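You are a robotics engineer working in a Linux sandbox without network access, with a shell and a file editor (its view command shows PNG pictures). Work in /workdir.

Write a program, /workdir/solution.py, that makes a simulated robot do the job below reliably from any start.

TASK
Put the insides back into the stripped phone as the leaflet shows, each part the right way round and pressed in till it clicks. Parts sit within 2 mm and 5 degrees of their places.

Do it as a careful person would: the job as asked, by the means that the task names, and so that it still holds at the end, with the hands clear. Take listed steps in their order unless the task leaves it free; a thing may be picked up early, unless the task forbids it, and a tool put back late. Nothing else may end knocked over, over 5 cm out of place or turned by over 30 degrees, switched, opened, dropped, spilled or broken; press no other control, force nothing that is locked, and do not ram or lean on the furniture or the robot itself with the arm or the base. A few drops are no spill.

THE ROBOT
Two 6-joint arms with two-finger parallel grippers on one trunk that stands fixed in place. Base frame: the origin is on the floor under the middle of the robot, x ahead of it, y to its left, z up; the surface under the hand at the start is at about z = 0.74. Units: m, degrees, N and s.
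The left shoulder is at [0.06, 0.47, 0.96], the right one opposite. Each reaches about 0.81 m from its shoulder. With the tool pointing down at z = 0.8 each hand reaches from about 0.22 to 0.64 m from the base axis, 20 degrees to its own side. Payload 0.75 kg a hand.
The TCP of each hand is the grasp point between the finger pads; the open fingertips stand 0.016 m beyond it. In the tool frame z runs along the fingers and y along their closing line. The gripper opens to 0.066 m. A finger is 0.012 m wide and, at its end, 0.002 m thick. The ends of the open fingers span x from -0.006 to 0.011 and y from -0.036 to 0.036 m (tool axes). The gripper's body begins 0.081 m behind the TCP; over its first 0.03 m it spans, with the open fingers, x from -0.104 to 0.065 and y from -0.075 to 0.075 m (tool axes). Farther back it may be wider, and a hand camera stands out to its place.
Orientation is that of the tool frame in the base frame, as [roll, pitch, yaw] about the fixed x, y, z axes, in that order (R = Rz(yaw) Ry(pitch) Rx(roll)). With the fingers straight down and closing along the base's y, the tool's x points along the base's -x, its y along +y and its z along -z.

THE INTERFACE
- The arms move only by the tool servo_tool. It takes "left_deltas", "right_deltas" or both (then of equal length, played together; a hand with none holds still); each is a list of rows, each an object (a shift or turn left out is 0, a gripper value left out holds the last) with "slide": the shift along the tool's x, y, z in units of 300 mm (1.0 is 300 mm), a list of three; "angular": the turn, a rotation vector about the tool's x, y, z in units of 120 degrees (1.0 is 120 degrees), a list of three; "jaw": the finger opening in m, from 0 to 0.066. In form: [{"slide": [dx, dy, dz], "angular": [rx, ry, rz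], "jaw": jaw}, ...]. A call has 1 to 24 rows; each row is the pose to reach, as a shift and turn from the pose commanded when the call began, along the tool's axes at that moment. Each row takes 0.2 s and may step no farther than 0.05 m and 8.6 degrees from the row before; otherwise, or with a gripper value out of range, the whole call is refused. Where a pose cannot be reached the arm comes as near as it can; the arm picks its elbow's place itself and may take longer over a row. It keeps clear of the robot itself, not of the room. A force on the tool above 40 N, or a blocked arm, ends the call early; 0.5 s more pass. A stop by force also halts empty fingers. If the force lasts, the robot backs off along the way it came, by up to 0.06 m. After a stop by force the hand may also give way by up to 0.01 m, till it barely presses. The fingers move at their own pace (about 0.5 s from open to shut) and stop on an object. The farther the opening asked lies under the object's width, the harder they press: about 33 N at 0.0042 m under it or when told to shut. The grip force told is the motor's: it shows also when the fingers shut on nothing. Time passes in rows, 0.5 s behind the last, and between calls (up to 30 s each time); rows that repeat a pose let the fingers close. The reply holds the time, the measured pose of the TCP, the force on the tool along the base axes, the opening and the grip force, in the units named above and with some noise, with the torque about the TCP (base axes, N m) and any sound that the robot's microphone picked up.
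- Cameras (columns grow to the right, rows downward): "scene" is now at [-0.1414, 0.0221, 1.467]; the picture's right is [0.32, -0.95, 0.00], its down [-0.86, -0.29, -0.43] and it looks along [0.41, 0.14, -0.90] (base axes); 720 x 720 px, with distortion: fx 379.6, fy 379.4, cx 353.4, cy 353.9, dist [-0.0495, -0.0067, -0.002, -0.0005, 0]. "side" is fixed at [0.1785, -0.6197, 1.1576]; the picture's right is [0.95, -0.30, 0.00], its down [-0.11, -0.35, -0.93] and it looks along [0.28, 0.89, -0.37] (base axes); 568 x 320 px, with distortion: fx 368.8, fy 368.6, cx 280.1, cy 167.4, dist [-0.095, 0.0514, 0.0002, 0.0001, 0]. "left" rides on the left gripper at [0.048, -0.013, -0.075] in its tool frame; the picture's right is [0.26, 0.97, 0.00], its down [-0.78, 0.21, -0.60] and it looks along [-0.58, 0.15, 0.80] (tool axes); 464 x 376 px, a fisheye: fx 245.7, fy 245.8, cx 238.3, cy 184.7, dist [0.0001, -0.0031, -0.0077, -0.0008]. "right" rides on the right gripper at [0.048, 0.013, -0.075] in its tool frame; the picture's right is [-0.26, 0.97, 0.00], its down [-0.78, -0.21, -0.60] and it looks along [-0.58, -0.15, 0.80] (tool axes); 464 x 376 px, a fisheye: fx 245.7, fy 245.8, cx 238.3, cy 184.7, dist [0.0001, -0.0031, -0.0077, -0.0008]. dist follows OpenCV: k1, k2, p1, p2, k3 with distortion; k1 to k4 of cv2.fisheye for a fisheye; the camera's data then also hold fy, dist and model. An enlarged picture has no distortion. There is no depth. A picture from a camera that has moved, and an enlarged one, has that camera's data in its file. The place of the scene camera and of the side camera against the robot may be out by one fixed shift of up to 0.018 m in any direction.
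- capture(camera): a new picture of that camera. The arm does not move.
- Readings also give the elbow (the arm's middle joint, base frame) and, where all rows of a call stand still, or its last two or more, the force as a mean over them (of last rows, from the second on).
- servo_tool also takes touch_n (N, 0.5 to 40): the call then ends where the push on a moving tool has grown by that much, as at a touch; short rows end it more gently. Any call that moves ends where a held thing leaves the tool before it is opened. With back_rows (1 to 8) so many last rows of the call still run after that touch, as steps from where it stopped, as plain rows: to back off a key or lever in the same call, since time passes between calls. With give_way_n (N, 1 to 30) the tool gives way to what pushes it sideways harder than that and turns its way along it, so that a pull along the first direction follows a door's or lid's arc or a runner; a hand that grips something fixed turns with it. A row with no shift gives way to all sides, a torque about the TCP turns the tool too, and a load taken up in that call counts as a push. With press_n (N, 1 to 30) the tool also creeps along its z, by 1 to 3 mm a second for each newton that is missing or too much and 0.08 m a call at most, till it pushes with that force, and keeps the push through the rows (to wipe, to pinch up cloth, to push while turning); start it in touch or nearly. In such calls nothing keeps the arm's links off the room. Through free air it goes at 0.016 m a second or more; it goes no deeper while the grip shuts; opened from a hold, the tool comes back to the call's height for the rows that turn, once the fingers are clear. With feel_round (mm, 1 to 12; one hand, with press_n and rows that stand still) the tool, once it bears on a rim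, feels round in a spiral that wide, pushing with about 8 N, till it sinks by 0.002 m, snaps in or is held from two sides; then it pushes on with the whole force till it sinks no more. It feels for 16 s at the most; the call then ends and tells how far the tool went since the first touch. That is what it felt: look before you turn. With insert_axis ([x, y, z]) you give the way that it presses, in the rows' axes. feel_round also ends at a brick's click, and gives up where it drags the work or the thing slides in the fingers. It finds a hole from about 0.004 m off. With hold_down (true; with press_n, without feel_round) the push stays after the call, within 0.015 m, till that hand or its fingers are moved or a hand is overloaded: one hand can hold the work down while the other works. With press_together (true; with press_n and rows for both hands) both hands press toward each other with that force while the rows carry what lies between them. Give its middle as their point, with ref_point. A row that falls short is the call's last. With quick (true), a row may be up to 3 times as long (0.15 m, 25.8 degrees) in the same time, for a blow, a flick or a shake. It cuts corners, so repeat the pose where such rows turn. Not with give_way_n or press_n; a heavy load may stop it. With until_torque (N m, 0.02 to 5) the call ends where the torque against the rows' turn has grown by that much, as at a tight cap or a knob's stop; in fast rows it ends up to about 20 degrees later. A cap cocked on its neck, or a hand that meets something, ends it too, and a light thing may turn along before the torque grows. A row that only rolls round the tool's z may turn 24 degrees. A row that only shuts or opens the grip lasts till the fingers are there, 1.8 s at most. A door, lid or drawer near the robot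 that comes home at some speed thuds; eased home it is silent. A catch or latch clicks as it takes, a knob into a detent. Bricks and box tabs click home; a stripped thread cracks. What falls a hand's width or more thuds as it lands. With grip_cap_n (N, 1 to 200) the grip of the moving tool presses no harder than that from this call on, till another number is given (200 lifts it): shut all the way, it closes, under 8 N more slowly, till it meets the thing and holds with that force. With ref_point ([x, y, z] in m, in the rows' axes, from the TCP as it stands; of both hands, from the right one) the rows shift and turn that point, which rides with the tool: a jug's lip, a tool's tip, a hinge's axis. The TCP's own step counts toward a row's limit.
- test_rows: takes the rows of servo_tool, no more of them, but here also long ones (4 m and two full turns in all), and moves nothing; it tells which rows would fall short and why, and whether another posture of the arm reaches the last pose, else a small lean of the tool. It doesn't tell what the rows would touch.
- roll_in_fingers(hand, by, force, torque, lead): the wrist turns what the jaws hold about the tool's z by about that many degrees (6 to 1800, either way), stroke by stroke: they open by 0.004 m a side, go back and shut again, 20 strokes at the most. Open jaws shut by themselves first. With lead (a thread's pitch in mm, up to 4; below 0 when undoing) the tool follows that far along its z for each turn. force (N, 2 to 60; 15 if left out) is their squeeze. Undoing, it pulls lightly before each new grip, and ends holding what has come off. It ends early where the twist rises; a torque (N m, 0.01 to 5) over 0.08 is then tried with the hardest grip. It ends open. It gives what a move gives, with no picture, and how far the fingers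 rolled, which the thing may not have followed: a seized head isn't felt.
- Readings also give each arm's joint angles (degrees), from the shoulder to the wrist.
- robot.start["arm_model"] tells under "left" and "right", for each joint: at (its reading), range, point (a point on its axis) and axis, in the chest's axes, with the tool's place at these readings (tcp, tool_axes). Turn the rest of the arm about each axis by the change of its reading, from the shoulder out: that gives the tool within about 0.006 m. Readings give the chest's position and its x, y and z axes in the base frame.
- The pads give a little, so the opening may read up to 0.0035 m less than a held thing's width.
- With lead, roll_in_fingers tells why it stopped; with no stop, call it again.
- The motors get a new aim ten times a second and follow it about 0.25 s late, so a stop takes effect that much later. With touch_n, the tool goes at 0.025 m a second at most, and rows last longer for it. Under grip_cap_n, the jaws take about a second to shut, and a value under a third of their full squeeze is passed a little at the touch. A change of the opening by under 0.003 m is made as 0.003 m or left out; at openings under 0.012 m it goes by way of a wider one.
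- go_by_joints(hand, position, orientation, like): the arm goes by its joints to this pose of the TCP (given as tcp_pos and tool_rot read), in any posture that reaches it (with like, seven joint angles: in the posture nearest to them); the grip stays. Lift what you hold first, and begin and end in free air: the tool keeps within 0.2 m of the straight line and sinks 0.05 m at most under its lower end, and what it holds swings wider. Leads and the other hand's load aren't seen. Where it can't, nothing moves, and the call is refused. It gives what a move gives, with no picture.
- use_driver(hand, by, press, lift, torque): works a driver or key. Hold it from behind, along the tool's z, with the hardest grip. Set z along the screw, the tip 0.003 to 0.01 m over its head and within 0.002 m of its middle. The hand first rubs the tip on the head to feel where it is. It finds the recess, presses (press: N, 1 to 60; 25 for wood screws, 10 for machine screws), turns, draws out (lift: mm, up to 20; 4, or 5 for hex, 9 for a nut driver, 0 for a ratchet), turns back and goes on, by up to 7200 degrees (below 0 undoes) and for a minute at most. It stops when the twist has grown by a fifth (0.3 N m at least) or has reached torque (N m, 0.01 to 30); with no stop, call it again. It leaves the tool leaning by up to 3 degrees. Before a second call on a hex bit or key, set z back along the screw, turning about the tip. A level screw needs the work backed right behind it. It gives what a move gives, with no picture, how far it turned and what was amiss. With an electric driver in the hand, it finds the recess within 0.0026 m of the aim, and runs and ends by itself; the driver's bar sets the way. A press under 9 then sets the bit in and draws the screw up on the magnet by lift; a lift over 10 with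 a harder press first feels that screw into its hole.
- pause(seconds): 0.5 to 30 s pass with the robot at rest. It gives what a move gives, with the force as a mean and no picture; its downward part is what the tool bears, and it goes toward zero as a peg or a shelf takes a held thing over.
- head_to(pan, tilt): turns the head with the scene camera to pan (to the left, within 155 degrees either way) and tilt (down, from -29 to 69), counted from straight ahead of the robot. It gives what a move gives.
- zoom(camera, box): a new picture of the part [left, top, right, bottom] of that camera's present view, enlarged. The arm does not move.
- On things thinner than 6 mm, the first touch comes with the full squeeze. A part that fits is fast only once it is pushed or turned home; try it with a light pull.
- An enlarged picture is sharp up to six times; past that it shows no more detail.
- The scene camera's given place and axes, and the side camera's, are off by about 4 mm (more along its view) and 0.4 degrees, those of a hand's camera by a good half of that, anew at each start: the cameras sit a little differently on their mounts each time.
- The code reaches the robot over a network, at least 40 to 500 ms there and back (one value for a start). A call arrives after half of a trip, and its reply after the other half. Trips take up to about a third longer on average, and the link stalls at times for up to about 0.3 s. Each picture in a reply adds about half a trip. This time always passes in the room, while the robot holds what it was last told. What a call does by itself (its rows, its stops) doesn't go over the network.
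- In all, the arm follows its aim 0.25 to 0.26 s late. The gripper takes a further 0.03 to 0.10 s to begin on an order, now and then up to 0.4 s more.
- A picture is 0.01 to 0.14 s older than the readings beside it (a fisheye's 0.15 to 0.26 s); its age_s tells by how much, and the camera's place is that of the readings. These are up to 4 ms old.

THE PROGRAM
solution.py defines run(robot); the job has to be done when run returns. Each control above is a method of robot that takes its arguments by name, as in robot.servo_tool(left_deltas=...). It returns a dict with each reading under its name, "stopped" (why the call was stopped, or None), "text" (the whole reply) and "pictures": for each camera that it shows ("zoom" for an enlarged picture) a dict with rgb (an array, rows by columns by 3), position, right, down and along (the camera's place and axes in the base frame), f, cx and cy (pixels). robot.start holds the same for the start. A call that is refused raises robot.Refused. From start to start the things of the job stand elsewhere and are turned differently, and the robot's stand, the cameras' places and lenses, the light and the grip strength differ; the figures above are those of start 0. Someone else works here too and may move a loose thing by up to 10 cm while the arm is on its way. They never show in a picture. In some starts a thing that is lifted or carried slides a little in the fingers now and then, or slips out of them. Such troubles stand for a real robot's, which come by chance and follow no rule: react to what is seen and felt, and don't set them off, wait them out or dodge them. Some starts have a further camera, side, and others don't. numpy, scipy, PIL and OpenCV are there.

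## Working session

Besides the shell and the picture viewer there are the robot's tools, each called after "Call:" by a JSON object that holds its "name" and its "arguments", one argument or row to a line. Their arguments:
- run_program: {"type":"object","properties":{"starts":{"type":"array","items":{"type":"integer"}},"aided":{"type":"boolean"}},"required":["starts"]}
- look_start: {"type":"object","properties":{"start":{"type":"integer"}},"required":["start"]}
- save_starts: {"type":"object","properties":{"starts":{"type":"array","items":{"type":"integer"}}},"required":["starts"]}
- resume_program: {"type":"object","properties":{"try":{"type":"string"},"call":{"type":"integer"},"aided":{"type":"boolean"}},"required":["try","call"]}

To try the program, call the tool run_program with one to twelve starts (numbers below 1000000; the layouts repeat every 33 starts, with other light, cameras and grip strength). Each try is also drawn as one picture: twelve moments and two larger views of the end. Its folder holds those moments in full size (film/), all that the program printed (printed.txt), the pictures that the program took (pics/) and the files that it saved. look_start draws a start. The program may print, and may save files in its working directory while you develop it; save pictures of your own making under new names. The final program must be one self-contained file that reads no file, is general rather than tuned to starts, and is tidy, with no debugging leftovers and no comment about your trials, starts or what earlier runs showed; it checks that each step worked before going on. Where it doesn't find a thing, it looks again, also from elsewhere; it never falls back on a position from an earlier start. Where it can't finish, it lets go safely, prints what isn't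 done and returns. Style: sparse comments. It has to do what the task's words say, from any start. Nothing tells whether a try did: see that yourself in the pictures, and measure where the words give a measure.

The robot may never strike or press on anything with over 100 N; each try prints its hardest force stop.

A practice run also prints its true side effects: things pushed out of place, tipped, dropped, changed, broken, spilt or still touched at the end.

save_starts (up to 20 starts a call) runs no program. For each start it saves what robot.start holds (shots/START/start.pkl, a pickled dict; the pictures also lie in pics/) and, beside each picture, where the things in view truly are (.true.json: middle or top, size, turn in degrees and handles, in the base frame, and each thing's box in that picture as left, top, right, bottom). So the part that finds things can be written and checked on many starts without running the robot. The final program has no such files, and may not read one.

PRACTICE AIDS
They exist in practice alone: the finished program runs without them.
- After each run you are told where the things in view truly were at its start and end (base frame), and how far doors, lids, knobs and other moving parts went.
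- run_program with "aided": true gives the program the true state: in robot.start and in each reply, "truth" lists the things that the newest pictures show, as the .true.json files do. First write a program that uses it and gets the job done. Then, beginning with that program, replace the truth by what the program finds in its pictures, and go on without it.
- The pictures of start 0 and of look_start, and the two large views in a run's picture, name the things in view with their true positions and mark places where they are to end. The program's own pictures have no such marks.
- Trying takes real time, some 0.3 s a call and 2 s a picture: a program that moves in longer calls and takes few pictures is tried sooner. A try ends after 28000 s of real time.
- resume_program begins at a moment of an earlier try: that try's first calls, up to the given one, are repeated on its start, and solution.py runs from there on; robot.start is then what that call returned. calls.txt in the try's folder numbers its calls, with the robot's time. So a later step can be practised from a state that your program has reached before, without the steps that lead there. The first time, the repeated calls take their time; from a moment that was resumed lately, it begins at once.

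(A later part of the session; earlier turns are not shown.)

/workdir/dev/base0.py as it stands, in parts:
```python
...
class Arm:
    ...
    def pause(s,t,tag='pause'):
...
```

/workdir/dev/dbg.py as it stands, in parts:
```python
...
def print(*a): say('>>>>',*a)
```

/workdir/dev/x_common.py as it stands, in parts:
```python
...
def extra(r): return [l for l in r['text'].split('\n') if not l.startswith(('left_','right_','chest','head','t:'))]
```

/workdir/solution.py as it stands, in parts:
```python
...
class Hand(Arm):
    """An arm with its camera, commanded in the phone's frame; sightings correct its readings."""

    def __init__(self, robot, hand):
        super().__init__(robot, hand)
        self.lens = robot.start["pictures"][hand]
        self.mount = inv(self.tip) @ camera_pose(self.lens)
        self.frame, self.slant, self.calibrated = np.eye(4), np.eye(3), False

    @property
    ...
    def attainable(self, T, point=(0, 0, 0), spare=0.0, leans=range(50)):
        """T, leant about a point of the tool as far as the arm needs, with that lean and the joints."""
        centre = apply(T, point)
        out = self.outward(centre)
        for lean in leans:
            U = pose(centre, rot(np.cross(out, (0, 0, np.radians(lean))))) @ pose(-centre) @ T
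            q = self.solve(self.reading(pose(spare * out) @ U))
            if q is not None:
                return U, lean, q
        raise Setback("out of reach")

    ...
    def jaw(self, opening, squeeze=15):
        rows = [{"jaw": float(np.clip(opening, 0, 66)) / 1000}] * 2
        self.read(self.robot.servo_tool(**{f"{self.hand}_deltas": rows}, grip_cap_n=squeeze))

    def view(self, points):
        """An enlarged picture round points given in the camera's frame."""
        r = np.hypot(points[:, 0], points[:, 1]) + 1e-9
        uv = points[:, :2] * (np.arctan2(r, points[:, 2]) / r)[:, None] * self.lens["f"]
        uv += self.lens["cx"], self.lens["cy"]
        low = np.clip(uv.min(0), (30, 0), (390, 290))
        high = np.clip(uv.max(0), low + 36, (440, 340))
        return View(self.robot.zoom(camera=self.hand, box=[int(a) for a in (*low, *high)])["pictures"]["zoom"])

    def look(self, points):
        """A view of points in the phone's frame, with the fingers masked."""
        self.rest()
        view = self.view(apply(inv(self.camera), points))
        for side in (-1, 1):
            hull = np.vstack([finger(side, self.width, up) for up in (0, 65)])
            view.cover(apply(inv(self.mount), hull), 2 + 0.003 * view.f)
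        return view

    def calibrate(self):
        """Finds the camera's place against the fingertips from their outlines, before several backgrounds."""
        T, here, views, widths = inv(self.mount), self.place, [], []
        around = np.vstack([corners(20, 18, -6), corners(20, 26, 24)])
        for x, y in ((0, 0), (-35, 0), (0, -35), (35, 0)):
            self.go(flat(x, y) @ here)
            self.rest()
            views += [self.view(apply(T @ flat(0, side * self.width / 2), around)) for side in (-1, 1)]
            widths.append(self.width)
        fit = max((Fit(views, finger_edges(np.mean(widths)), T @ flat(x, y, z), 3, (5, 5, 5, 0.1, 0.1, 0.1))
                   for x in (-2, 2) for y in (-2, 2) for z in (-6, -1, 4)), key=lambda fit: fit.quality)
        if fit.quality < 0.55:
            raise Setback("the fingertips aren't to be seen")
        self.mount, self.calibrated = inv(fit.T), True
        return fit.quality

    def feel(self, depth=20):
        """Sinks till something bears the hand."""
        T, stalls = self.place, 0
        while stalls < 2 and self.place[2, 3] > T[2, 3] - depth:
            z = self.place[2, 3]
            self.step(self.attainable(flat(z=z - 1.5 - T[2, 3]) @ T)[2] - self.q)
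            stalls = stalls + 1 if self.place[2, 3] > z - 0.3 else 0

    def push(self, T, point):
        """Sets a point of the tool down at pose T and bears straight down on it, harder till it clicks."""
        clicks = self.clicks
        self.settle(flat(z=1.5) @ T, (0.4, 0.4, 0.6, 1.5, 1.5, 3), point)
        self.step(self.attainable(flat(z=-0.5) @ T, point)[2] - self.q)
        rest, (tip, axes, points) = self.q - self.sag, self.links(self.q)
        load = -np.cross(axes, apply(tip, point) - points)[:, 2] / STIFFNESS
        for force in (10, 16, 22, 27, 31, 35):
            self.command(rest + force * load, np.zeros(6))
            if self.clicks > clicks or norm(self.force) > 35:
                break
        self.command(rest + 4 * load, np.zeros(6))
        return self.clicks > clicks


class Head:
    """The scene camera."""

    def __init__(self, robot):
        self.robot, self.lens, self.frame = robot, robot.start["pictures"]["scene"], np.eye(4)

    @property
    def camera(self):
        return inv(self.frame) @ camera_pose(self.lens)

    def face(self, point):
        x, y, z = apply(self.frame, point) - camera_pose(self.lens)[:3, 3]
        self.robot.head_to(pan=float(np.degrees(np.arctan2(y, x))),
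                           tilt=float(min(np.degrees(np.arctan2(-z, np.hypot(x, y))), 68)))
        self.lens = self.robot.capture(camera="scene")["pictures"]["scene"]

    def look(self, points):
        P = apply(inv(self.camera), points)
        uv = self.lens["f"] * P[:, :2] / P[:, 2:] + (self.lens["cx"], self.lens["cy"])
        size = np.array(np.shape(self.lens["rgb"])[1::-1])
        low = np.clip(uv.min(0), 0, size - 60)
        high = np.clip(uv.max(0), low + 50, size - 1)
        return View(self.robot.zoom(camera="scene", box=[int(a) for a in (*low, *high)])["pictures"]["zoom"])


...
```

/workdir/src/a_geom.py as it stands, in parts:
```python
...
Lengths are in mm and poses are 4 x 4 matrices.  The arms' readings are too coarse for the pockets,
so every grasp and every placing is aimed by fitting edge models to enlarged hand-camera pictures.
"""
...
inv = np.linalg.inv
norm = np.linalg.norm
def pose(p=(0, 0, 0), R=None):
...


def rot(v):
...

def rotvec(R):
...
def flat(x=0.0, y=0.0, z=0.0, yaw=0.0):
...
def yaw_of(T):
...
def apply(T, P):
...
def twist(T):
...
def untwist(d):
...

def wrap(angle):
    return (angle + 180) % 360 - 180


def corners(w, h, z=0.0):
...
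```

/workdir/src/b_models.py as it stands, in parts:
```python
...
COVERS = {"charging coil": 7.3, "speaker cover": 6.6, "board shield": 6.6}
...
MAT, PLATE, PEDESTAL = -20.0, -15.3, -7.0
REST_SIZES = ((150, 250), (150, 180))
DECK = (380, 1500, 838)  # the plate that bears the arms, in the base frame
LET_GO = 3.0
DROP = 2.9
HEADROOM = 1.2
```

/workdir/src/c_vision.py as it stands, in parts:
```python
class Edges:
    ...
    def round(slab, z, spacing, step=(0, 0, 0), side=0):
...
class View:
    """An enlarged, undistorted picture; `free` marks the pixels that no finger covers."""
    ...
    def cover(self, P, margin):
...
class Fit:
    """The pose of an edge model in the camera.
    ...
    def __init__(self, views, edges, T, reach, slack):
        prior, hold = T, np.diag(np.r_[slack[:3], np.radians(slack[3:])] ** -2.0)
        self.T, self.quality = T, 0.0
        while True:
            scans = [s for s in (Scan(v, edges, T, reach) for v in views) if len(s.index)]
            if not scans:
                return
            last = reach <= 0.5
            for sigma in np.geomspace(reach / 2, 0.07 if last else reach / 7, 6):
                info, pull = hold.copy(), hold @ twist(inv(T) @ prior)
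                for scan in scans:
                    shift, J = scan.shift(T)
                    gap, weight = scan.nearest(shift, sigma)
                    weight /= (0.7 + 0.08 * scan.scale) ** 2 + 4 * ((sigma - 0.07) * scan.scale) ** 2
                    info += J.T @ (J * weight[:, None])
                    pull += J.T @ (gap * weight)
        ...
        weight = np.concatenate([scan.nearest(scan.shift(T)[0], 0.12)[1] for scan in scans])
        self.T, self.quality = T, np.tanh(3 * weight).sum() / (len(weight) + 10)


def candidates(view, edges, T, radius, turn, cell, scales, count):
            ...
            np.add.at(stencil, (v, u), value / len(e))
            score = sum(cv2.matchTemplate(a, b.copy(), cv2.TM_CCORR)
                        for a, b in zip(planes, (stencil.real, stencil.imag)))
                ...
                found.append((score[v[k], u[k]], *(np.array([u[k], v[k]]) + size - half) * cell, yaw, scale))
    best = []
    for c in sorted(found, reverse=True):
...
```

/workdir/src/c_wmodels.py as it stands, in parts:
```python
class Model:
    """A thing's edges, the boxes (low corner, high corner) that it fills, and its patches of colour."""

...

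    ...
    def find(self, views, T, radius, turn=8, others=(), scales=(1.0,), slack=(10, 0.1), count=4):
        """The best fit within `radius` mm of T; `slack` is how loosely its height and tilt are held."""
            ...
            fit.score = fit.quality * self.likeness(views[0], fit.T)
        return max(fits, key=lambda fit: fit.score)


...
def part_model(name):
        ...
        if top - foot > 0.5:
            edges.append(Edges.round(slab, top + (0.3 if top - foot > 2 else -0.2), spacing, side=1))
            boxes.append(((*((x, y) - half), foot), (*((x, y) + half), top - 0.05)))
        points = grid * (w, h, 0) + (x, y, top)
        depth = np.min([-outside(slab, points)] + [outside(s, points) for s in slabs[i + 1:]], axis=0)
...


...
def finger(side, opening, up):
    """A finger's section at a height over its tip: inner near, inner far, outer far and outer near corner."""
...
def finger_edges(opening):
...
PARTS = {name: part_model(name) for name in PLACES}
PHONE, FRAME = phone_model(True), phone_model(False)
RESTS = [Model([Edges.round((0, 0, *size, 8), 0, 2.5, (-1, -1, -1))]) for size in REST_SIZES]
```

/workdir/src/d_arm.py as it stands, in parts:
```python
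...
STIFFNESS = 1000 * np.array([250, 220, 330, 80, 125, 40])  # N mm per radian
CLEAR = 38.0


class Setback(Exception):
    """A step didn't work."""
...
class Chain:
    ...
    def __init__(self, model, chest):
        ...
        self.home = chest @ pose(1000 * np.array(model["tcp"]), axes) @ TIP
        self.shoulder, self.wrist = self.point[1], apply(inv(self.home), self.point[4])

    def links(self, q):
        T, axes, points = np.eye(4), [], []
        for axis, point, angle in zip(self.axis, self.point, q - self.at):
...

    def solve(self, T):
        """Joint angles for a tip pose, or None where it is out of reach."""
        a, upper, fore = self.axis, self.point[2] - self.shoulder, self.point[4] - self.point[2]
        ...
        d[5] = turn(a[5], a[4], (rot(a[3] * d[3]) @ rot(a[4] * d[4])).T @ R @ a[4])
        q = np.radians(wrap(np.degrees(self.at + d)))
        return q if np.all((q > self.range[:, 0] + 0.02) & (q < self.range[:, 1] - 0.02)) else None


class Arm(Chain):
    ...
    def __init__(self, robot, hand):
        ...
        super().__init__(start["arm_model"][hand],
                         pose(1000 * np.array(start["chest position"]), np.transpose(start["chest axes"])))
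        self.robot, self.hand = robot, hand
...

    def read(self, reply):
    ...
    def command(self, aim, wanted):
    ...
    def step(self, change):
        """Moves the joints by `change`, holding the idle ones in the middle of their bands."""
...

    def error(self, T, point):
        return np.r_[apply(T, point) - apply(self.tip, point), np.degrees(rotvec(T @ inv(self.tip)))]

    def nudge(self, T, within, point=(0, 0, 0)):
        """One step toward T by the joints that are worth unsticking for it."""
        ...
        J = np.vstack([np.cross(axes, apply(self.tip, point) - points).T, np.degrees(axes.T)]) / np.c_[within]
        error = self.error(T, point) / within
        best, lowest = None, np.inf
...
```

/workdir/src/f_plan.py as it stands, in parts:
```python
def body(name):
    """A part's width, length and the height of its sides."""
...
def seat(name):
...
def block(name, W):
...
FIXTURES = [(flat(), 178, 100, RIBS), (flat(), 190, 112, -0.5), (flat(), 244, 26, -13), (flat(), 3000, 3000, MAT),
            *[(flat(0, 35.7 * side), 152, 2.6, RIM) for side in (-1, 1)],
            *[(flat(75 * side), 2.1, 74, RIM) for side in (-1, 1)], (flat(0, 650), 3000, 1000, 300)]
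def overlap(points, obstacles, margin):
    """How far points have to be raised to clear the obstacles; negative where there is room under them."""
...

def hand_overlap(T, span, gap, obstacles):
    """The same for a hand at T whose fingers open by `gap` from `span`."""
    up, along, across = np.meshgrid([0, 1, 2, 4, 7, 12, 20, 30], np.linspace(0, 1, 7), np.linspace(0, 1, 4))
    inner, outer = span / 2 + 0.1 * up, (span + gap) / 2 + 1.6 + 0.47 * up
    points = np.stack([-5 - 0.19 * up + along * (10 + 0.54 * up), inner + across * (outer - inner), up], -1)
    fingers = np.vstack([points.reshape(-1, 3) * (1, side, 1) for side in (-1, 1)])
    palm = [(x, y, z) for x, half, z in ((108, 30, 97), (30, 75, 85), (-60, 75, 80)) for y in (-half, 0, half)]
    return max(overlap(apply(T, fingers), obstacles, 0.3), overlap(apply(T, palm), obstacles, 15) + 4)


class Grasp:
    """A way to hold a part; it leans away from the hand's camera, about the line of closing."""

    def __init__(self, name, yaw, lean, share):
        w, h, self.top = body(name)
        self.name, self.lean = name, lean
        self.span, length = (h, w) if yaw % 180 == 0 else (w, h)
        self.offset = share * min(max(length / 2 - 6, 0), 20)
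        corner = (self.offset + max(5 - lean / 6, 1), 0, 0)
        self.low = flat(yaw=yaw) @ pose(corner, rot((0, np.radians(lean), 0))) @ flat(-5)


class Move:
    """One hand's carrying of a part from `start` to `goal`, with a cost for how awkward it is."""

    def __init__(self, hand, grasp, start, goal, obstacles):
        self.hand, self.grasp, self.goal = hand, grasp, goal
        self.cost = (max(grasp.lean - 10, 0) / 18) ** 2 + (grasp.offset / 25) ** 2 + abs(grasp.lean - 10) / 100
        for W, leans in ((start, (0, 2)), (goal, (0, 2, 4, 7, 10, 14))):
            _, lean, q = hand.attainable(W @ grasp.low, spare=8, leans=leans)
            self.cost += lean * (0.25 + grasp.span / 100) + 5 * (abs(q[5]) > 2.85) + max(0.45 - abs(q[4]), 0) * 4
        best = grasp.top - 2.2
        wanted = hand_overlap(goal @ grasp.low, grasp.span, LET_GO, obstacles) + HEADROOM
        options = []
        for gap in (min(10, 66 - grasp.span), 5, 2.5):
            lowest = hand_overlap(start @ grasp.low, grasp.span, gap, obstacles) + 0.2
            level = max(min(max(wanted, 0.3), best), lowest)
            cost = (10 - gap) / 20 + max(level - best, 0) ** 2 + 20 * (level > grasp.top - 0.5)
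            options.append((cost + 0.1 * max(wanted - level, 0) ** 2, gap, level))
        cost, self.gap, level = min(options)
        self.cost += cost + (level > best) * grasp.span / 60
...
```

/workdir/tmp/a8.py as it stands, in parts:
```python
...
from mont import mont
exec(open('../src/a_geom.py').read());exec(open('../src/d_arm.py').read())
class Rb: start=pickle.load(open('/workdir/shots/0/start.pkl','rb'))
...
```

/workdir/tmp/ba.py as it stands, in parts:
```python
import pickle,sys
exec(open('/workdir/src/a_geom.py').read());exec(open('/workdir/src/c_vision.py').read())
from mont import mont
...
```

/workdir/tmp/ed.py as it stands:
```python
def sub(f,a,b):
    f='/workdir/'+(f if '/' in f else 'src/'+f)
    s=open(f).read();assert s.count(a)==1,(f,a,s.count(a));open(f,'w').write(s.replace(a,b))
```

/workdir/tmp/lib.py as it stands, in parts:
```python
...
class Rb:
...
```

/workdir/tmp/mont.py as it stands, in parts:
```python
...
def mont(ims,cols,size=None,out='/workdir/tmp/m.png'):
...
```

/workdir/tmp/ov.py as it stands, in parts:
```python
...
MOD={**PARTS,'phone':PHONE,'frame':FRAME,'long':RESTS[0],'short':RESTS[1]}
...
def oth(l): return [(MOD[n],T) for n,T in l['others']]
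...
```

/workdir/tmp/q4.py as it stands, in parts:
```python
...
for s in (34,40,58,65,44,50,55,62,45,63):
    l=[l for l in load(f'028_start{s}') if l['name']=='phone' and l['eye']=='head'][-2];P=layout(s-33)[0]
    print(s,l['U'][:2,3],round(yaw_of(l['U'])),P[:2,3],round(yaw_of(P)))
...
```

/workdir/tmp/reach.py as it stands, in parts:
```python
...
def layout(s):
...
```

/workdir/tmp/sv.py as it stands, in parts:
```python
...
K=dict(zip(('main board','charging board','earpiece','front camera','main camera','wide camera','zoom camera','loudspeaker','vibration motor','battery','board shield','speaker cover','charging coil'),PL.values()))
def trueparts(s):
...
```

```bash
cd /workdir; cp -r src bak/src028; cp dev/dbg.py bak/dbg028.py; cat > tmp/p1.py <<'E'
from ed import sub
sub('a_geom.py','''def wrap(angle):''','''def miss(T, U, point=(0, 0, 0)):
    """The shift of a point and the turn, in degrees, that lead from pose U to pose T."""
    return np.r_[apply(T, point) - apply(U, point), np.degrees(rotvec(T @ inv(U)))]


def levelled(T, z=None):
    return flat(*T[:2, 3], T[2, 3] if z is None else z, yaw_of(T))


def near(T, U, distance, angle):
    return norm((T - U)[:2, 3]) < distance and norm(miss(T, U)[3:]) < angle


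def wrap(angle):''')
sub('c_vision.py','''        self.T, self.quality = T, 0.0
''','''        self.T, self.quality, self.info = T, 0.0, 0 * hold
''')
sub('c_vision.py','''        self.T, self.quality = T, np.tanh(3 * weight).sum() / (len(weight) + 10)
''','''        self.T, self.quality, self.info = T, np.tanh(3 * weight).sum() / (len(weight) + 10), info - hold
''')
sub('c_wmodels.py','''side=1))
            boxes.append''','''side=1))
        if top - foot > 0.5 or i == 0:
            boxes.append''')
sub('d_arm.py','''    def solve(self, T):''','''    def solve(self, T, offsets=0.0):''')
sub('d_arm.py','self.at + d)','self.at + d - offsets)')
sub('d_arm.py','CLEAR = 38.0\n','')
sub('d_arm.py','''    def error(self, T, point):
        return np.r_[apply(T, point) - apply(self.tip, point), np.degrees(rotvec(T @ inv(self.tip)))]

''','')
sub('d_arm.py','self.error(T, point) / within','miss(T, self.tip, point) / within')
E
cd tmp && python3 p1.py && cd .. && cat > src/e_hand.py <<'E'
CLEAR = 34.0
PALM = np.array([(x, y, z) for x, half, z in ((108, 30, 97), (30, 75, 85), (-60, 75, 80)) for y in (-half, 0, half)])


def spread(*groups):
    """A covariance from groups of deviations, each three lengths and then angles."""
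    return np.diag(np.concatenate([np.r_[group[:3], np.radians(group[3:])] for group in groups]) ** 2)


# The readings' errors: the phone's pose, the six joints' zeros and the tip's pose; and their share that varies.
DOUBT = spread([12, 12, 12, 0.3, 0.3, 1] + 6 * [2], [2, 2, 2, 0.5, 0.5, 0.5])
PLAY = spread([0] * 6 + [0.05, 0.05, 0.05, 0.2, 0.05, 0.2], [0.4, 0.4, 0.4, 0.2, 0.2, 0.1])


def camera_pose(picture):
    axes = np.c_[picture["right"], picture["down"], picture["along"]]
    return pose(1000 * np.array(picture["position"]), Rotation.from_matrix(axes).as_matrix())


class Hand(Arm):
    """An arm with its camera, commanded in the phone's frame; sightings correct its readings."""

    def __init__(self, robot, hand):
        super().__init__(robot, hand)
        self.lens = robot.start["pictures"][hand]
        self.mount, self.calibrated = inv(self.tip) @ camera_pose(self.lens), False
        self.frame, self.local, self.errors, self.doubt = np.eye(4), np.eye(4), np.zeros(18), DOUBT
        self.load = np.zeros((1, 3))

    def placed(self, q, errors):
        return untwist(errors[:6]) @ inv(self.frame) @ self.links(q + errors[6:12])[0] @ untwist(errors[12:]) @ self.local

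    def joints(self, T):
        errors = self.errors
        return self.solve(self.frame @ inv(untwist(errors[:6])) @ T @ inv(untwist(errors[12:]) @ self.local), errors[6:12])

    @property
    def place(self):
        return self.placed(self.q, self.errors)

    @property
    def camera(self):
        return self.place @ self.mount

    @property
    def holding(self):
        return self.width > 3 and self.squeeze > 4

    def slopes(self, W):
        """How a landmark at W seems to shift with each of the errors."""
        back = inv(self.place) @ W
        return 1e4 * np.array([twist(inv(W) @ self.placed(self.q, self.errors + d) @ back) for d in 1e-4 * np.eye(18)]).T

    def learn(self, W, seen, noise):
        """A Kalman update from a landmark at W; gives False where the sighting isn't credible."""
        J, off = self.slopes(W), twist(inv(seen) @ W)
        weight = inv(J @ (self.doubt + PLAY) @ J.T + noise)
        self.surprise = off @ weight @ off
        if off @ weight @ off > 60:
            return False
        self.errors = self.errors + self.doubt @ J.T @ weight @ off
        self.local = untwist((PLAY @ J.T @ weight @ off)[12:])
        self.doubt = self.doubt - self.doubt @ J.T @ weight @ J @ self.doubt + 0.1 * PLAY
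        return True

    def correct(self, T):
        self.local = self.local @ inv(self.place) @ T

    def outward(self, point):
        out = (point - apply(inv(self.frame), self.shoulder)) * (1, 1, 0)
        return out / norm(out)

    def attainable(self, T, point=(0, 0, 0), spare=0.0, leans=range(55)):
        """T, leant about a point of the tool as far as the arm needs, with that lean and the joints."""
        centre = apply(T, point)
        out = self.outward(centre)
        for lean in leans:
            U = pose(centre, rot(np.radians(lean) * np.array([out[1], -out[0], 0]))) @ pose(-centre) @ T
            q = self.joints(pose(spare * out) @ U)
            if q is not None:
                return U, lean, q
        raise Setback("out of reach")

    def lifted(self, T, height=CLEAR):
        """T, raised till the hand and its load are clear of everything."""
        points = apply(T, np.vstack([PALM, self.load, np.zeros(3)]))
        deck = DECK[2] + 15 - self.frame[2, 3]
        floor = np.where(apply(self.frame, points)[:, 0] < DECK[0] / 2 + 15, max(deck, height), height)
        return flat(z=max(np.max(floor - points[:, 2]), 0)) @ T

    def overlooking(self, point, side, lean):
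        """A pose from which the camera looks down on a point."""
        x, y, _ = -self.outward(point)
        T = flat(*point, np.degrees(np.arctan2(y, x)) + side) @ flat(-25, 0, 75)
        return self.attainable(T, (25, 0, -75), 15, range(lean, 55, 3))[0]

    def go(self, T, within=3.0):
        T, _, q = self.attainable(T)
        for _ in range(4):
            if np.abs(miss(T, self.place)).max() < within:
                break
            self.step(q - self.q)

    def settle(self, T, within, point=(0, 0, 0)):
        """Creeps to T and tells whether it got there; `borne` is set where something is in the way."""
        T, stalls = self.links(self.attainable(T, point)[2])[0], 0
        for _ in range(45):
            error = miss(T, self.tip, point)
            if np.any(np.abs(error) > within) and stalls <= 3:
                self.nudge(T, np.array(within), point)
                high = miss(T, self.tip, point)[2] < min(error[2] + 0.15, -within[2])
                stalls = stalls + 1 if high and self.extra[1] > 0 else 0
            else:
                self.rest()
        self.rest()
        self.borne = stalls > 3
        return np.all(np.abs(miss(T, self.tip, point)) <= within)

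    def rise(self, height=CLEAR):
        T = self.lifted(self.place, height)
        if T[2, 3] > self.place[2, 3] + 4:
            self.step(np.radians([0, -0.05, 0, 0, 0, 0]))
            self.go(T)

    def sweep(self, goal):
        """Goes by the joints, in short legs that keep over everything."""
        legs = 1 + int(np.max(np.abs(goal - self.q) / (0.4, 0.25, 0.35, 0.5, 0.4, 1.1)))
        for q in np.linspace(self.q, goal, legs + 1)[1:-1]:
            T = self.placed(q, self.errors)
            q[1] -= (self.lifted(T, CLEAR + 6) - T)[2, 3] / norm(((self.frame @ T)[:3, 3] - self.shoulder)[:2])
            self.step(q - self.q)
        self.step(goal - self.q)

    def travel(self, T):
        self.rise()
        self.local = np.eye(4)
        T, _, goal = self.attainable(self.lifted(self.attainable(self.lifted(T))[0]))
        self.sweep(goal)
        self.go(T)

    def rest(self):
        if not self.still:
            self.read(self.robot.pause(seconds=0.5))
            self.still = True

    def jaw(self, opening, squeeze=15):
        rows = [{"jaw": float(np.clip(opening, 0, 66)) / 1000}] * 2
        self.read(self.robot.servo_tool(**{f"{self.hand}_deltas": rows}, grip_cap_n=squeeze))

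    def let_go(self):
        """Eases the grip first, so that the pads don't flick the part."""
        opening = self.width + LET_GO + 0.6
        self.jaw(0, 2.5)
        self.jaw(opening, 2.5)
        if self.width < opening - 1:
            self.jaw(self.width + LET_GO + 0.2)
        self.load = np.zeros((1, 3))

    def view(self, points):
        """An enlarged picture round points given in the camera's frame."""
        r = np.hypot(points[:, 0], points[:, 1]) + 1e-9
        uv = points[:, :2] * (np.arctan2(r, points[:, 2]) / r)[:, None] * self.lens["f"]
        uv += self.lens["cx"], self.lens["cy"]
        low = np.clip(uv.min(0), (30, 0), (390, 290))
        high = np.clip(uv.max(0), low + 36, (440, 340))
        return View(self.robot.zoom(camera=self.hand, box=[int(a) for a in (*low, *high)])["pictures"]["zoom"])

    def look(self, points):
        """A view of points in the phone's frame, with the fingers masked."""
        self.rest()
        view = self.view(apply(inv(self.camera), points))
        for side in (-1, 1):
            hull = np.vstack([finger(side, self.width, up) for up in (0, 65)])
            view.cover(apply(inv(self.mount), hull), 2 + 0.003 * view.f)
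        return view

    def calibrate(self, stations):
        """Finds the camera's place against the fingertips from their outlines, before several backgrounds."""
        T, views, widths = inv(self.mount), [], []
        around = np.vstack([corners(20, 18, -6), corners(20, 26, 24)])
        for station in stations:
            self.travel(station)
            self.rest()
            views += [self.view(apply(T @ flat(0, side * self.width / 2), around)) for side in (-1, 1)]
            widths.append(self.width)
        fit = max((Fit(views, finger_edges(np.mean(widths)), T @ flat(x, y, z), 3, (5, 5, 5, 0.1, 0.1, 0.1))
                   for x in (-2, 2) for y in (-2, 2) for z in (-6, -1, 4)), key=lambda fit: fit.quality)
        if fit.quality < 0.5:
            raise Setback("the fingertips aren't to be seen")
        self.mount = inv(fit.T)
        return fit.quality

    def feel(self, depth=20):
        """Sinks till something bears the hand."""
        T, stalls = self.place, 0
        while stalls < 2 and self.place[2, 3] > T[2, 3] - depth:
            z = self.place[2, 3]
            self.step(self.attainable(flat(z=z - 1.5 - T[2, 3]) @ T)[2] - self.q)
            stalls = stalls + 1 if self.place[2, 3] > z - 0.3 else 0

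    def push(self, T, point):
        """Sets a point of the tool down at pose T and bears straight down on it, harder till it clicks."""
        clicks = self.clicks
        self.settle(flat(z=1.7) @ T, (0.6, 0.6, 0.8, 1.5, 1.5, 3), point)
        self.step(self.attainable(flat(z=-0.5) @ T, point)[2] - self.q)
        rest, (tip, axes, points) = self.q - self.sag, self.links(self.q)
        load = -np.cross(axes, apply(tip, point) - points)[:, 2] / STIFFNESS
        for force in range(8, 40, 3):
            if self.clicks > clicks or norm(self.force) > 34:
                break
            self.command(rest + force * load, np.zeros(6))
        self.command(rest + 4 * load, np.zeros(6))


class Head:
    """The scene camera."""

    def __init__(self, robot):
        self.robot, self.lens, self.frame = robot, robot.start["pictures"]["scene"], np.eye(4)

    @property
    def camera(self):
        return inv(self.frame) @ camera_pose(self.lens)

    def face(self, point):
        x, y, z = apply(self.frame, point) - camera_pose(self.lens)[:3, 3]
        self.robot.head_to(pan=float(np.degrees(np.arctan2(y, x))),
                           tilt=float(min(np.degrees(np.arctan2(-z, np.hypot(x, y))), 68)))
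        self.lens = self.robot.capture(camera="scene")["pictures"]["scene"]

    def look(self, points):
        P = apply(inv(self.camera), points)
        uv = self.lens["f"] * P[:, :2] / P[:, 2:] + (self.lens["cx"], self.lens["cy"])
        size = np.array(np.shape(self.lens["rgb"])[1::-1])
        low = np.clip(uv.min(0), 0, size - 60)
        high = np.clip(uv.max(0), low + 50, size - 1)
        return View(self.robot.zoom(camera="scene", box=[int(a) for a in (*low, *high)])["pictures"]["zoom"])


def sight(eye, model, W, radius, views=None, others=(), **options):
    """Looks for a thing within `radius` mm of the pose W; gives the best fit, with its pose and score."""
    views = views or [eye.look(apply(W, corners(*[1.5 * model.radius + 2 * radius + 8] * 2)))]
    back = inv(eye.camera)
    fit = model.find(views, back @ W, radius, others=[(other, back @ T) for other, T in others], **options)
    fit.pose = eye.camera @ fit.T
    return fit
E
cat > tmp/ekf.py <<'E'
from ov import *
def replay(r,hand):
    H=Hand(Rb(0),hand);L=load(r);ph=[l for l in L if l['name']=='phone' and l['eye']=='head'][1:3]
    H.frame=levelled(max(ph,key=lambda l:l['score'])['U']);res=[];fresh=False
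    for l in L:
        if l['eye']!=hand or l['n']!=l['first']: continue
        H.q=H.solve(l['tip'])
        if H.q is None: continue
        H.mount=l['mount']
        if l['name'] in('phone','long','short'):
            H.local=np.eye(4);W=l['W'];J=H.slopes(W);play=spread([.5,.5,.1,.05,.05,.3] if l['name']=='phone' else [4,4,.3,.1,.1,1])
            sd=np.sqrt(np.diag(J@(H.doubt+PLAY)@J.T+play));p0=H.place
            fit=sight(H,MOD[l['name']],W,4+2.5*sd[:2].max(),[view(l)],[(m,H.camera@T) for m,T in oth(l)],slack=(sd[2],np.degrees(sd[3:5].max())),scales=(.9,1,1.1) if sd[2]>6 else (1,))
            noise=inv(fit.info/16+inv(spread([50,50,50,20,20,20])))
            ok=fit.score>.5 and H.learn(W,fit.pose,noise+play);fresh=True
            d=miss(H.place,p0)
            if not ok or H.surprise>12 or fit.score<l['score']-.03 or np.abs(d[:3]).max()>2.5: print('  ',l['n'],l['name'],'%.2f/%.2f'%(fit.score,l['score']),ok,round(H.surprise),d.round(1),np.sqrt(np.diag(noise))[:3].round(1))
        elif l['name']=='frame' and fresh and l['score']>.7:
            res.append(miss(inv(l['T'])@inv(l['mount']),H.place));fresh=False
    print(r,hand,len(res),np.std(res,0) if res else '',np.abs(res).max(0) if res else '',np.degrees(H.errors[6:12]).round(1),H.errors[12:15].round(1))
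for a in sys.argv[1:]:
    replay('028_start'+a[:-1],{'l':'left','r':'right'}[a[-1]])
E
cd tmp; (python3 ekf.py 55l 55r 34r > o1.txt & python3 ekf.py 62l 63r 50r > o2.txt; wait; cat o1.txt o2.txt)
```

```text
   14 long 0.96/0.96 True 3 [ 8.7 -4.5  5.7  0.3  0.2 -4.7] [0.4 0.9 0.6]
   50 phone 0.72/0.73 True 7 [ 7.3  3.1 -0.  -0.1  0.1  0.2] [0.2 0.7 0.9]
028_start55 left 14 [0.28 0.24 0.31 0.07 0.09 0.28] [0.53 0.72 0.71 0.26 0.27 0.77] [ 0.4  0.1 -0.4  0.4 -0.8 -5.4] [ 1.  -0.  -0.9]
   44 short 0.94/0.94 True 2 [14.8 -5.1  1.  -1.6  0.8 -0.8] [0.5 0.6 0.4]
028_start55 right 0   [-1.  -0.1  0.   3.4  0.  -1.7] [0.4 0.5 0.1]
   41 short 0.95/0.95 True 1 [ 1.7  3.  14.8 -1.   0.5 -0.2] [0.5 0.5 0.7]
028_start34 right 9 [0.18 0.34 0.24 0.19 0.14 0.11] [0.92 0.69 0.38 0.34 0.2  0.22] [-0.2 -0.  -0.4  1.   1.1  0.2] [1.4 0.4 0.2]
   14 long 0.96/0.96 True 3 [-14.5  -3.    5.5  -0.2  -1.5   3.5] [0.4 1.  0.6]
   19 phone 0.76/0.76 True 1 [ 0.4 -4.2 -1.   0.   0.  -0. ] [0.2 0.1 0.3]
   227 phone 0.72/0.76 True 1 [-0.3  0.1 -0.  -0.1 -0.1  0. ] [0.2 0.1 0.3]
   235 phone 0.69/0.72 True 0 [ 0.1 -0.2  0.  -0.   0.  -0. ] [0.3 0.1 0.3]
   263 phone 0.69/0.76 True 1 [-0.2 -0.1  0.2 -0.  -0.1  0.1] [0.2 0.1 0.3]
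   282 phone 0.45/0.52 False 0 [ 0.  0.  0.  0. -0. -0.] [0.2 1.3 1.1]
   308 phone 0.67/0.72 True 1 [ 0.  -0.1  0.  -0.   0.1 -0. ] [0.2 0.1 0.4]
028_start62 left 26 [0.26 0.23 0.26 0.13 0.14 0.14] [0.46 0.61 0.86 0.39 0.34 0.37] [-1.3 -0.2  0.5  2.4 -0.6  1.3] [0.7 0.3 0.1]
   44 short 0.95/0.95 True 0 [ 6.8 -1.   5.6  0.5  0.1  0.3] [0.6 0.6 0.5]
   49 phone 0.87/0.87 True 1 [ 1.4 -3.8 -0.7  0.1  0.   0.2] [0.1 0.2 0.2]
028_start63 right 0   [ 0.2  0.4 -0.5 -0.3 -0.6  0.4] [0.7 0.4 0.3]
   195 short 0.95/0.95 True 4 [ 8.7  3.2  6.8 -1.7  1.2 -5.9] [0.4 0.5 0.5]
   200 phone 0.80/0.80 True 2 [-3.4 -7.3 -2.3 -0.5  0.6  0.2] [0.2 0.1 0.4]
028_start50 right 2 [0.1  0.11 0.14 0.1  0.05 0.02] [0.37 0.25 0.51 0.41 0.13 0.17] [-1.2  0.1  0.2  2.4 -1.1  3.2] [1.2 0.2 0.4]
```

```bash
cd /workdir/tmp; cat > q5.py <<'E'
from ov import *
from sv import *
def top(l,z,size,k=3):
    v=view(l);T=l['T'];K=np.array([[v.f,0,v.centre[0]],[0,v.f,v.centre[1]],[0,0,1]])
    H=K@np.c_[T[:3,0]/k,-T[:3,1]/k,apply(T,(-size[0]/2,size[1]/2,z))]
    im=cv2.warpPerspective(v.rgb[...,::-1].copy(),H,(size[0]*k,size[1]*k),flags=cv2.WARP_INVERSE_MAP|cv2.INTER_CUBIC)
    im=np.clip((im-np.median(im,(0,1)))*3+150,0,255).astype(np.uint8)
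    for x in range(-70,71,10):
        for y in range(-120,121,10): cv2.circle(im,(int((x+size[0]/2)*k),int((size[1]/2-y)*k)),1,(0,0,255),-1)
    return im
L=load('028_start40')
mont([top([l for l in L if l['name']==n and l['eye']=='head'][-1],8.3,(160,220)) for n in('long','short')],2)
E
python3 q5.py
```

```text
(no output)
```

View /workdir/tmp/m.png

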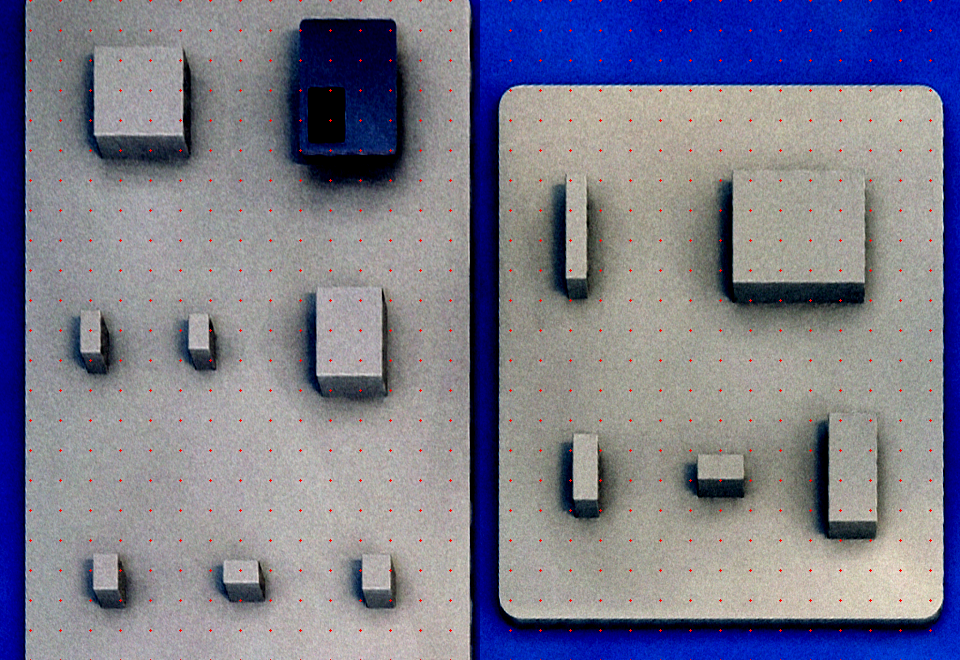

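```bash
cd /workdir; cat > tmp/p2.py <<'E'
s=open('/workdir/src/f_plan.py').read()
s=s[:s.index('def hand_overlap')]+'''def hand_overlap(T, span, gap, obstacles):
    """The same for a hand at T whose fingers open by `gap` from `span`."""
    up, along, across = np.meshgrid([0, 1, 2, 4, 7, 12, 20, 30], np.linspace(0, 1, 7), np.linspace(0, 1, 4))
    inner, outer = span / 2 + 0.1 * up, (span + gap) / 2 + 1.6 + 0.47 * up
    points = np.stack([-5 - 0.19 * up + along * (10 + 0.54 * up), inner + across * (outer - inner), up], -1)
    fingers = np.vstack([points.reshape(-1, 3) * (1, side, 1) for side in (-1, 1)])
    return max(overlap(apply(T, fingers), obstacles, 0.3), overlap(apply(T, PALM), obstacles, 15) + 4)


class Grasp:
    """A way to hold a part; it leans away from the hand's camera, about the line of closing."""

    def __init__(self, name, yaw, lean, share):
        w, h, self.top = body(name)
        self.name, self.yaw, self.lean = name, yaw, lean
        self.span, length = (h, w) if yaw % 180 == 0 else (w, h)
        self.offset = share * np.clip(length / 2 - 6, 0, 26)
        self.level = self.top - (3.2 if name in COVERS else 2.4) - max(lean - 20, 0) / 40
        corner = (self.offset + max(5 - lean / 6, 1), 0, 0)
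        self.low = flat(yaw=yaw) @ pose(corner, rot((0, np.radians(lean), 0))) @ flat(-5)


def strain(q):
    """A cost for postures in which the arm is hard to steer: elbow or wrist nearly straight, roll at its end."""
    return (max(0.85 - q[2], 0) / 0.35) ** 2 + 4 * max(0.45 - abs(q[4]), 0) + 5 * (abs(q[5]) > 2.85)


class Move:
    """One hand's carrying of a part from `start` to `goal`, with a cost for how awkward it is."""

    def __init__(self, hand, grasp, start, goal, obstacles):
        self.hand, self.grasp, self.goal = hand, grasp, goal
        _, skew, taking = hand.attainable(start @ grasp.low, spare=8, leans=(0, 2))
        giving, tilt, leaving = hand.attainable(goal @ grasp.low, spare=10, leans=(0, 2, 4, 7, 10, 14, 18, 22))
        self.cost = ((max(grasp.lean - 10, 0) / 20) ** 2 + abs(grasp.lean - 10) / 100 + (grasp.offset / 20) ** 2
                     + (skew + tilt) * (0.25 + grasp.span / 100) + strain(taking) + strain(leaving)
                     + 0.5 * (abs(taking[5] - leaving[5]) > 3.3))
        wanted = hand_overlap(giving, grasp.span, LET_GO, obstacles) + HEADROOM
        options = []
        for gap in (min(10, 66 - grasp.span), 5, 2.5):
            lowest = hand_overlap(start @ grasp.low, grasp.span, gap, obstacles)
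            level = max(min(max(wanted, 0.3), grasp.level), lowest + 0.1)
            cost = (10 - gap) / 20 + max(level - grasp.level, 0) ** 2 + 20 * (level > grasp.top - 0.5)
            options.append((cost + 0.1 * max(wanted - level, 0) ** 2, gap, level, level < lowest + 0.7))
        cost, self.gap, level, self.grounded = min(options)
        self.cost += cost + (level > grasp.level) * grasp.span / 40
        self.T = flat(z=level) @ grasp.low
        self.tilt, self.elbows = tilt, np.degrees([taking[2], leaving[2]])


def best_move(hands, name, start, goal, obstacles, failed=()):
    moves = []
    for hand, yaw, share in itertools.product(hands, (0, 90, 180, 270), (0, 0.5, 1)):
        cost = np.inf
        for lean in range(0, 51, 5):
            grasp = Grasp(name, yaw, lean, share)
            if grasp.span > 60 or (share and not grasp.offset):
                break
            try:
                move = Move(hand, grasp, start, goal, obstacles)
            except Setback:
                continue
            move.cost += failed.count((hand, yaw))
            if move.cost > cost:
                break
            cost = move.cost
            moves.append(move)
    return min(moves, key=lambda move: move.cost, default=None)
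'''
open('/workdir/src/f_plan.py','w').write(s)
E
python3 tmp/p2.py
cat > src/f_survey.py <<'E'
SPOTS = [flat(x, y, MAT) for x, y in ((25, -105), (0, -150), (50, -150), (-40, -100), (80, -100))]
TILES = list(itertools.product(range(-300, 301, 150), (-150, 0, 150)))


class Bench:
    """What lies where, in the phone's frame."""

    def __init__(self, robot):
        self.head = Head(robot)
        self.hands = [Hand(robot, "left"), Hand(robot, "right")]
        self.rests, self.loose, self.seated, self.pedestals = {}, {}, {}, {}

    def park(self, hand):
        spot = flat(320, hand.shoulder[1], hand.shoulder[2] + 20)
        if norm((spot - hand.tip)[:3, 3]) > 30:
            hand.rise(CLEAR + 40)
            hand.sweep(hand.solve(spot))

    def find_phone(self):
        for x, y in ((480, 60), (480, -200), (480, 320), (700, 60)):
            guess = flat(x, y, 760)
            self.head.face(guess[:3, 3])
            rough = levelled(sight(self.head, PHONE, guess, 220, turn=90).pose)
            view = self.head.look(apply(rough, corners(240, 160)))
            fit = max((sight(self.head, PHONE, rough @ flat(yaw=yaw), 3, [view]) for yaw in (0, 180)), key=score)
            if fit.score > 0.45:
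                for eye in (self.head, *self.hands):
                    eye.frame = levelled(fit.pose)
                return
        raise Setback("the phone isn't to be seen")

    def survey(self):
        """Finds the rests, and the parts that lie squarely on them."""
        for hand in self.hands:
            self.park(hand)
        wide, found = self.head.look(corners(760, 420, PLATE)), []
        for rest, size in zip(RESTS, REST_SIZES):
            rough = sight(self.head, rest, flat(z=PLATE), 340, [wide], turn=90, slack=(1, 0.1)).pose
            view = self.head.look(apply(rough, corners(*np.add(size, 20))))
            fit = sight(self.head, rest, rough, 3, [view], slack=(3, 0.1))
            if fit.score > 0.5:
                self.rests[rest] = levelled(fit.pose, PLATE)
                found += [(sight(self.head, PARTS[name], fit.pose @ flat(z=PEDESTAL - PLATE), size[1] / 2 - 20, [view],
                                 turn=(0, 90, 180, 270), slack=(0.1, 0.1), count=6), name, rest)
                          for name in PLACES if name not in self.seated]
        taken = {}
        for fit, name, rest in sorted(found, key=lambda entry: -entry[0].score):
            if fit.score > 0.5 and name not in taken and not any(near(fit.pose, T, 12, 360) for T in taken.values()):
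                taken[name] = levelled(fit.pose, PEDESTAL)
                self.pedestals.setdefault(name, (rest, inv(self.rests[rest]) @ taken[name]))
        self.loose.update(taken)

    def stands(self):
        return {name: self.rests[rest] @ T for name, (rest, T) in self.pedestals.items()}

    def obstacles(self, name):
        deck = inv(self.head.frame) @ flat(z=DECK[2])
        return [*FIXTURES, (deck, *DECK[:2], deck[2, 3]),
                *[(self.rests[rest], *size, PLATE) for rest, size in zip(RESTS, REST_SIZES) if rest in self.rests],
                *[(W, *np.multiply(body(other)[:2], 0.65), PEDESTAL) for other, W in self.stands().items()],
                *[block(other, W) for other, W in {**self.loose, **self.seated}.items() if other != name]]

    def ground(self, name, W, margin=0):
        """The height of the highest thing under a part at W."""
        points = np.mgrid[-6:7, -6:7, :1].reshape(3, -1).T / 12 * body(name)
        return overlap(apply(levelled(W, 0), points), self.obstacles(name), margin)

    def others(self, name=None):
        return [(PARTS[other], W) for other, W in self.seated.items() if other != name]

    def route(self, name, failed=()):
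        """The best next move: to the part's seat, or to a spot where it can be taken anew, by either hand."""
        start, obstacles = self.loose[name], self.obstacles(name)
        goal = flat(z=DROP) @ seat(name)
        best = best_move(self.hands, name, start, goal, obstacles, failed)
        cost = best.cost if best else np.inf
        stands = [W for other, W in self.stands().items() if other in self.seated and min(body(other)[:2]) > 12]
        for spot, yaw in itertools.product(SPOTS + (stands if name in COVERS else []), range(0, 360, 45)):
            spot = levelled(spot) @ flat(yaw=yaw)
            if cost < 2.5 or self.ground(name, spot, 10) > spot[2, 3] + 0.5:
                continue
            second = best_move(self.hands, name, spot, goal, obstacles)
            if second and second.cost + 2 < cost:
                first = best_move(self.hands, name, start, flat(z=1.5) @ spot, obstacles, failed)
                if first and first.cost + second.cost + 2 < cost:
                    best, cost = first, first.cost + second.cost + 2
                    first.then = second
        if not best:
            raise Setback("no hand can carry it")
        return best
E
cat > tmp/p3.py <<'E'
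from ed import sub
sub('c_vision.py','''class Model:''','''def score(fit):
    return fit.score


class Model:''')
sub('c_vision.py','max(fits, key=lambda fit: fit.score)','max(fits, key=score)')
s=open('/workdir/src/c_vision.py').read()
a=s.index('            score = sum(');b=s.index('    best = []')
s=s[:a]+s[a:b].replace('score','match')+s[b:]
open('/workdir/src/c_vision.py','w').write(s)
sub('e_hand.py','''        for lean in leans:
            U =''','''        excess = norm(apply(self.frame @ T, self.wrist) - self.shoulder) - self.length
        for lean in (lean for lean in leans if 6 * lean + 40 > excess):
            U =''')
sub('d_arm.py','''self.point[4])

    def links''','''self.point[4])
        self.length = norm(self.point[2] - self.shoulder) + norm(self.point[4] - self.point[2])

    def links''')
E
cd tmp; python3 p3.py; cat > pl.py <<'E'
from sv import *
import time
def bench(s,dx=0):
    B=Bench(Rb(s));P,A,C=layout(s)
    for h in (*B.hands,B.head): h.frame=flat(dx)@P
    B.loose=trueparts(s);B.rests={RESTS[0]:flat(z=-8.3)@inv(P)@A,RESTS[1]:flat(z=-8.3)@inv(P)@C}
    B.pedestals={n:(RESTS[v[4]],inv(B.rests[RESTS[v[4]]])@B.loose[n]) for n,v in K.items()}
    return B
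def ms(m): return f'{m.hand.hand[0]}{yaw_of(m.T):.0f}/{m.grasp.lean}/o{m.grasp.offset:.0f}'+(f'/T{m.tilt}' if m.tilt else '')+f'/e{m.elbows.min():.0f}={m.cost:.1f}'+(f'>[{m.goal[2,3]:.0f}]'+ms(m.then) if hasattr(m,'then') else '')
if __name__=='__main__':
 for a in sys.argv[1:]:
    s,dx=map(int,(a+':0').split(':')[:2]);B=bench(s,dx);o='';t=time.time()
    for n in PLACES:
        try:
            m=B.route(n)
            if m.cost>2 or hasattr(m,'then'): o+=f' {n[:2]}{n.split()[-1][:2]}:'+ms(m)
        except Setback: o+=f' {n}:NONE'
        del B.loose[n];B.seated[n]=seat(n)
    print(a,round(time.time()-t),o)
E
(python3 pl.py 16 1 30 > o1.txt & python3 pl.py 27 22:195 17 > o2.txt; wait; cat o1.txt o2.txt)
```

```text
16 45  charging board:NONE wica:l-90/35/o3/e39=3.6 zoca:l-90/40/o3/e41=3.4 vibration motor:NONE lolo:r0/25/o0/e44=0.8>[-18]l-90/30/o6/T18/e41=8.8 baba:r0/25/o0/e44=0.9>[-18]l180/20/o26/T18/e37=23.3 chco:l-90/40/o17/e40=4.1 spco:r0/20/o6/e39=0.9>[-18]l-90/25/o22/T22/e40=18.4
1 2 
30 78  chbo:r-90/35/o10/e43=2.2>[-18]l-90/20/o10/e34=2.6 vimo:r-90/25/o6/e41=0.9>[-18]l180/35/o0/e35=2.6 lolo:r0/25/o0/e38=1.0>[-18]l-90/20/o0/e44=0.4 battery:NONE chco:l-90/30/o0/e42=1.8>[-6]l-90/30/o0/e43=1.3 spco:r-90/10/o0/e36=0.4>[-6]l-90/40/o11/e43=3.1
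27 39  charging board:NONE vimo:r-90/35/o3/e45=2.4>[-18]l-90/30/o6/T14/e41=7.1 lolo:l-90/40/o11/e43=3.1 baba:r0/30/o0/e41=1.4>[-18]l180/25/o26/T4/e33=6.5 spco:r0/20/o3/e43=0.5>[-6]l-90/45/o11/e40=4.1
22:195 54  chbo:r-90/40/o10/e42=3.7>[-18]l-90/35/o10/T2/e38=5.1 vimo:r-90/40/o0/e47=3.1>[-18]l-90/40/o6/e36=3.2 lolo:r0/35/o0/e43=1.9>[-18]l-90/30/o6/e38=1.6 battery:NONE spco:r-90/10/o0/T4/e33=2.6>[-6]l-90/45/o22/e42=5.0
17 2 Traceback (most recent call last):
  File "/workdir/tmp/p3.py", line 2, in <module>
    sub('c_vision.py','''class Model:''','''def score(fit):
    ~~~^^^^^^^^^^^^^^^^^^^^^^^^^^^^^^^^^^^^^^^^^^^^^^^^^^^^
        return fit.score
        ^^^^^^^^^^^^^^^^
    
    
    
    
    class Model:''')
    ^^^^^^^^^^^^^^^^
  File "/workdir/tmp/ed.py", line 3, in sub
    s=open(f).read();assert s.count(a)==1,(f,a,s.count(a));open(f,'w').write(s.replace(a,b))
                            ^^^^^^^^^^^^^
AssertionError: ('/workdir/src/c_vision.py', 'class Model:', 0)
```

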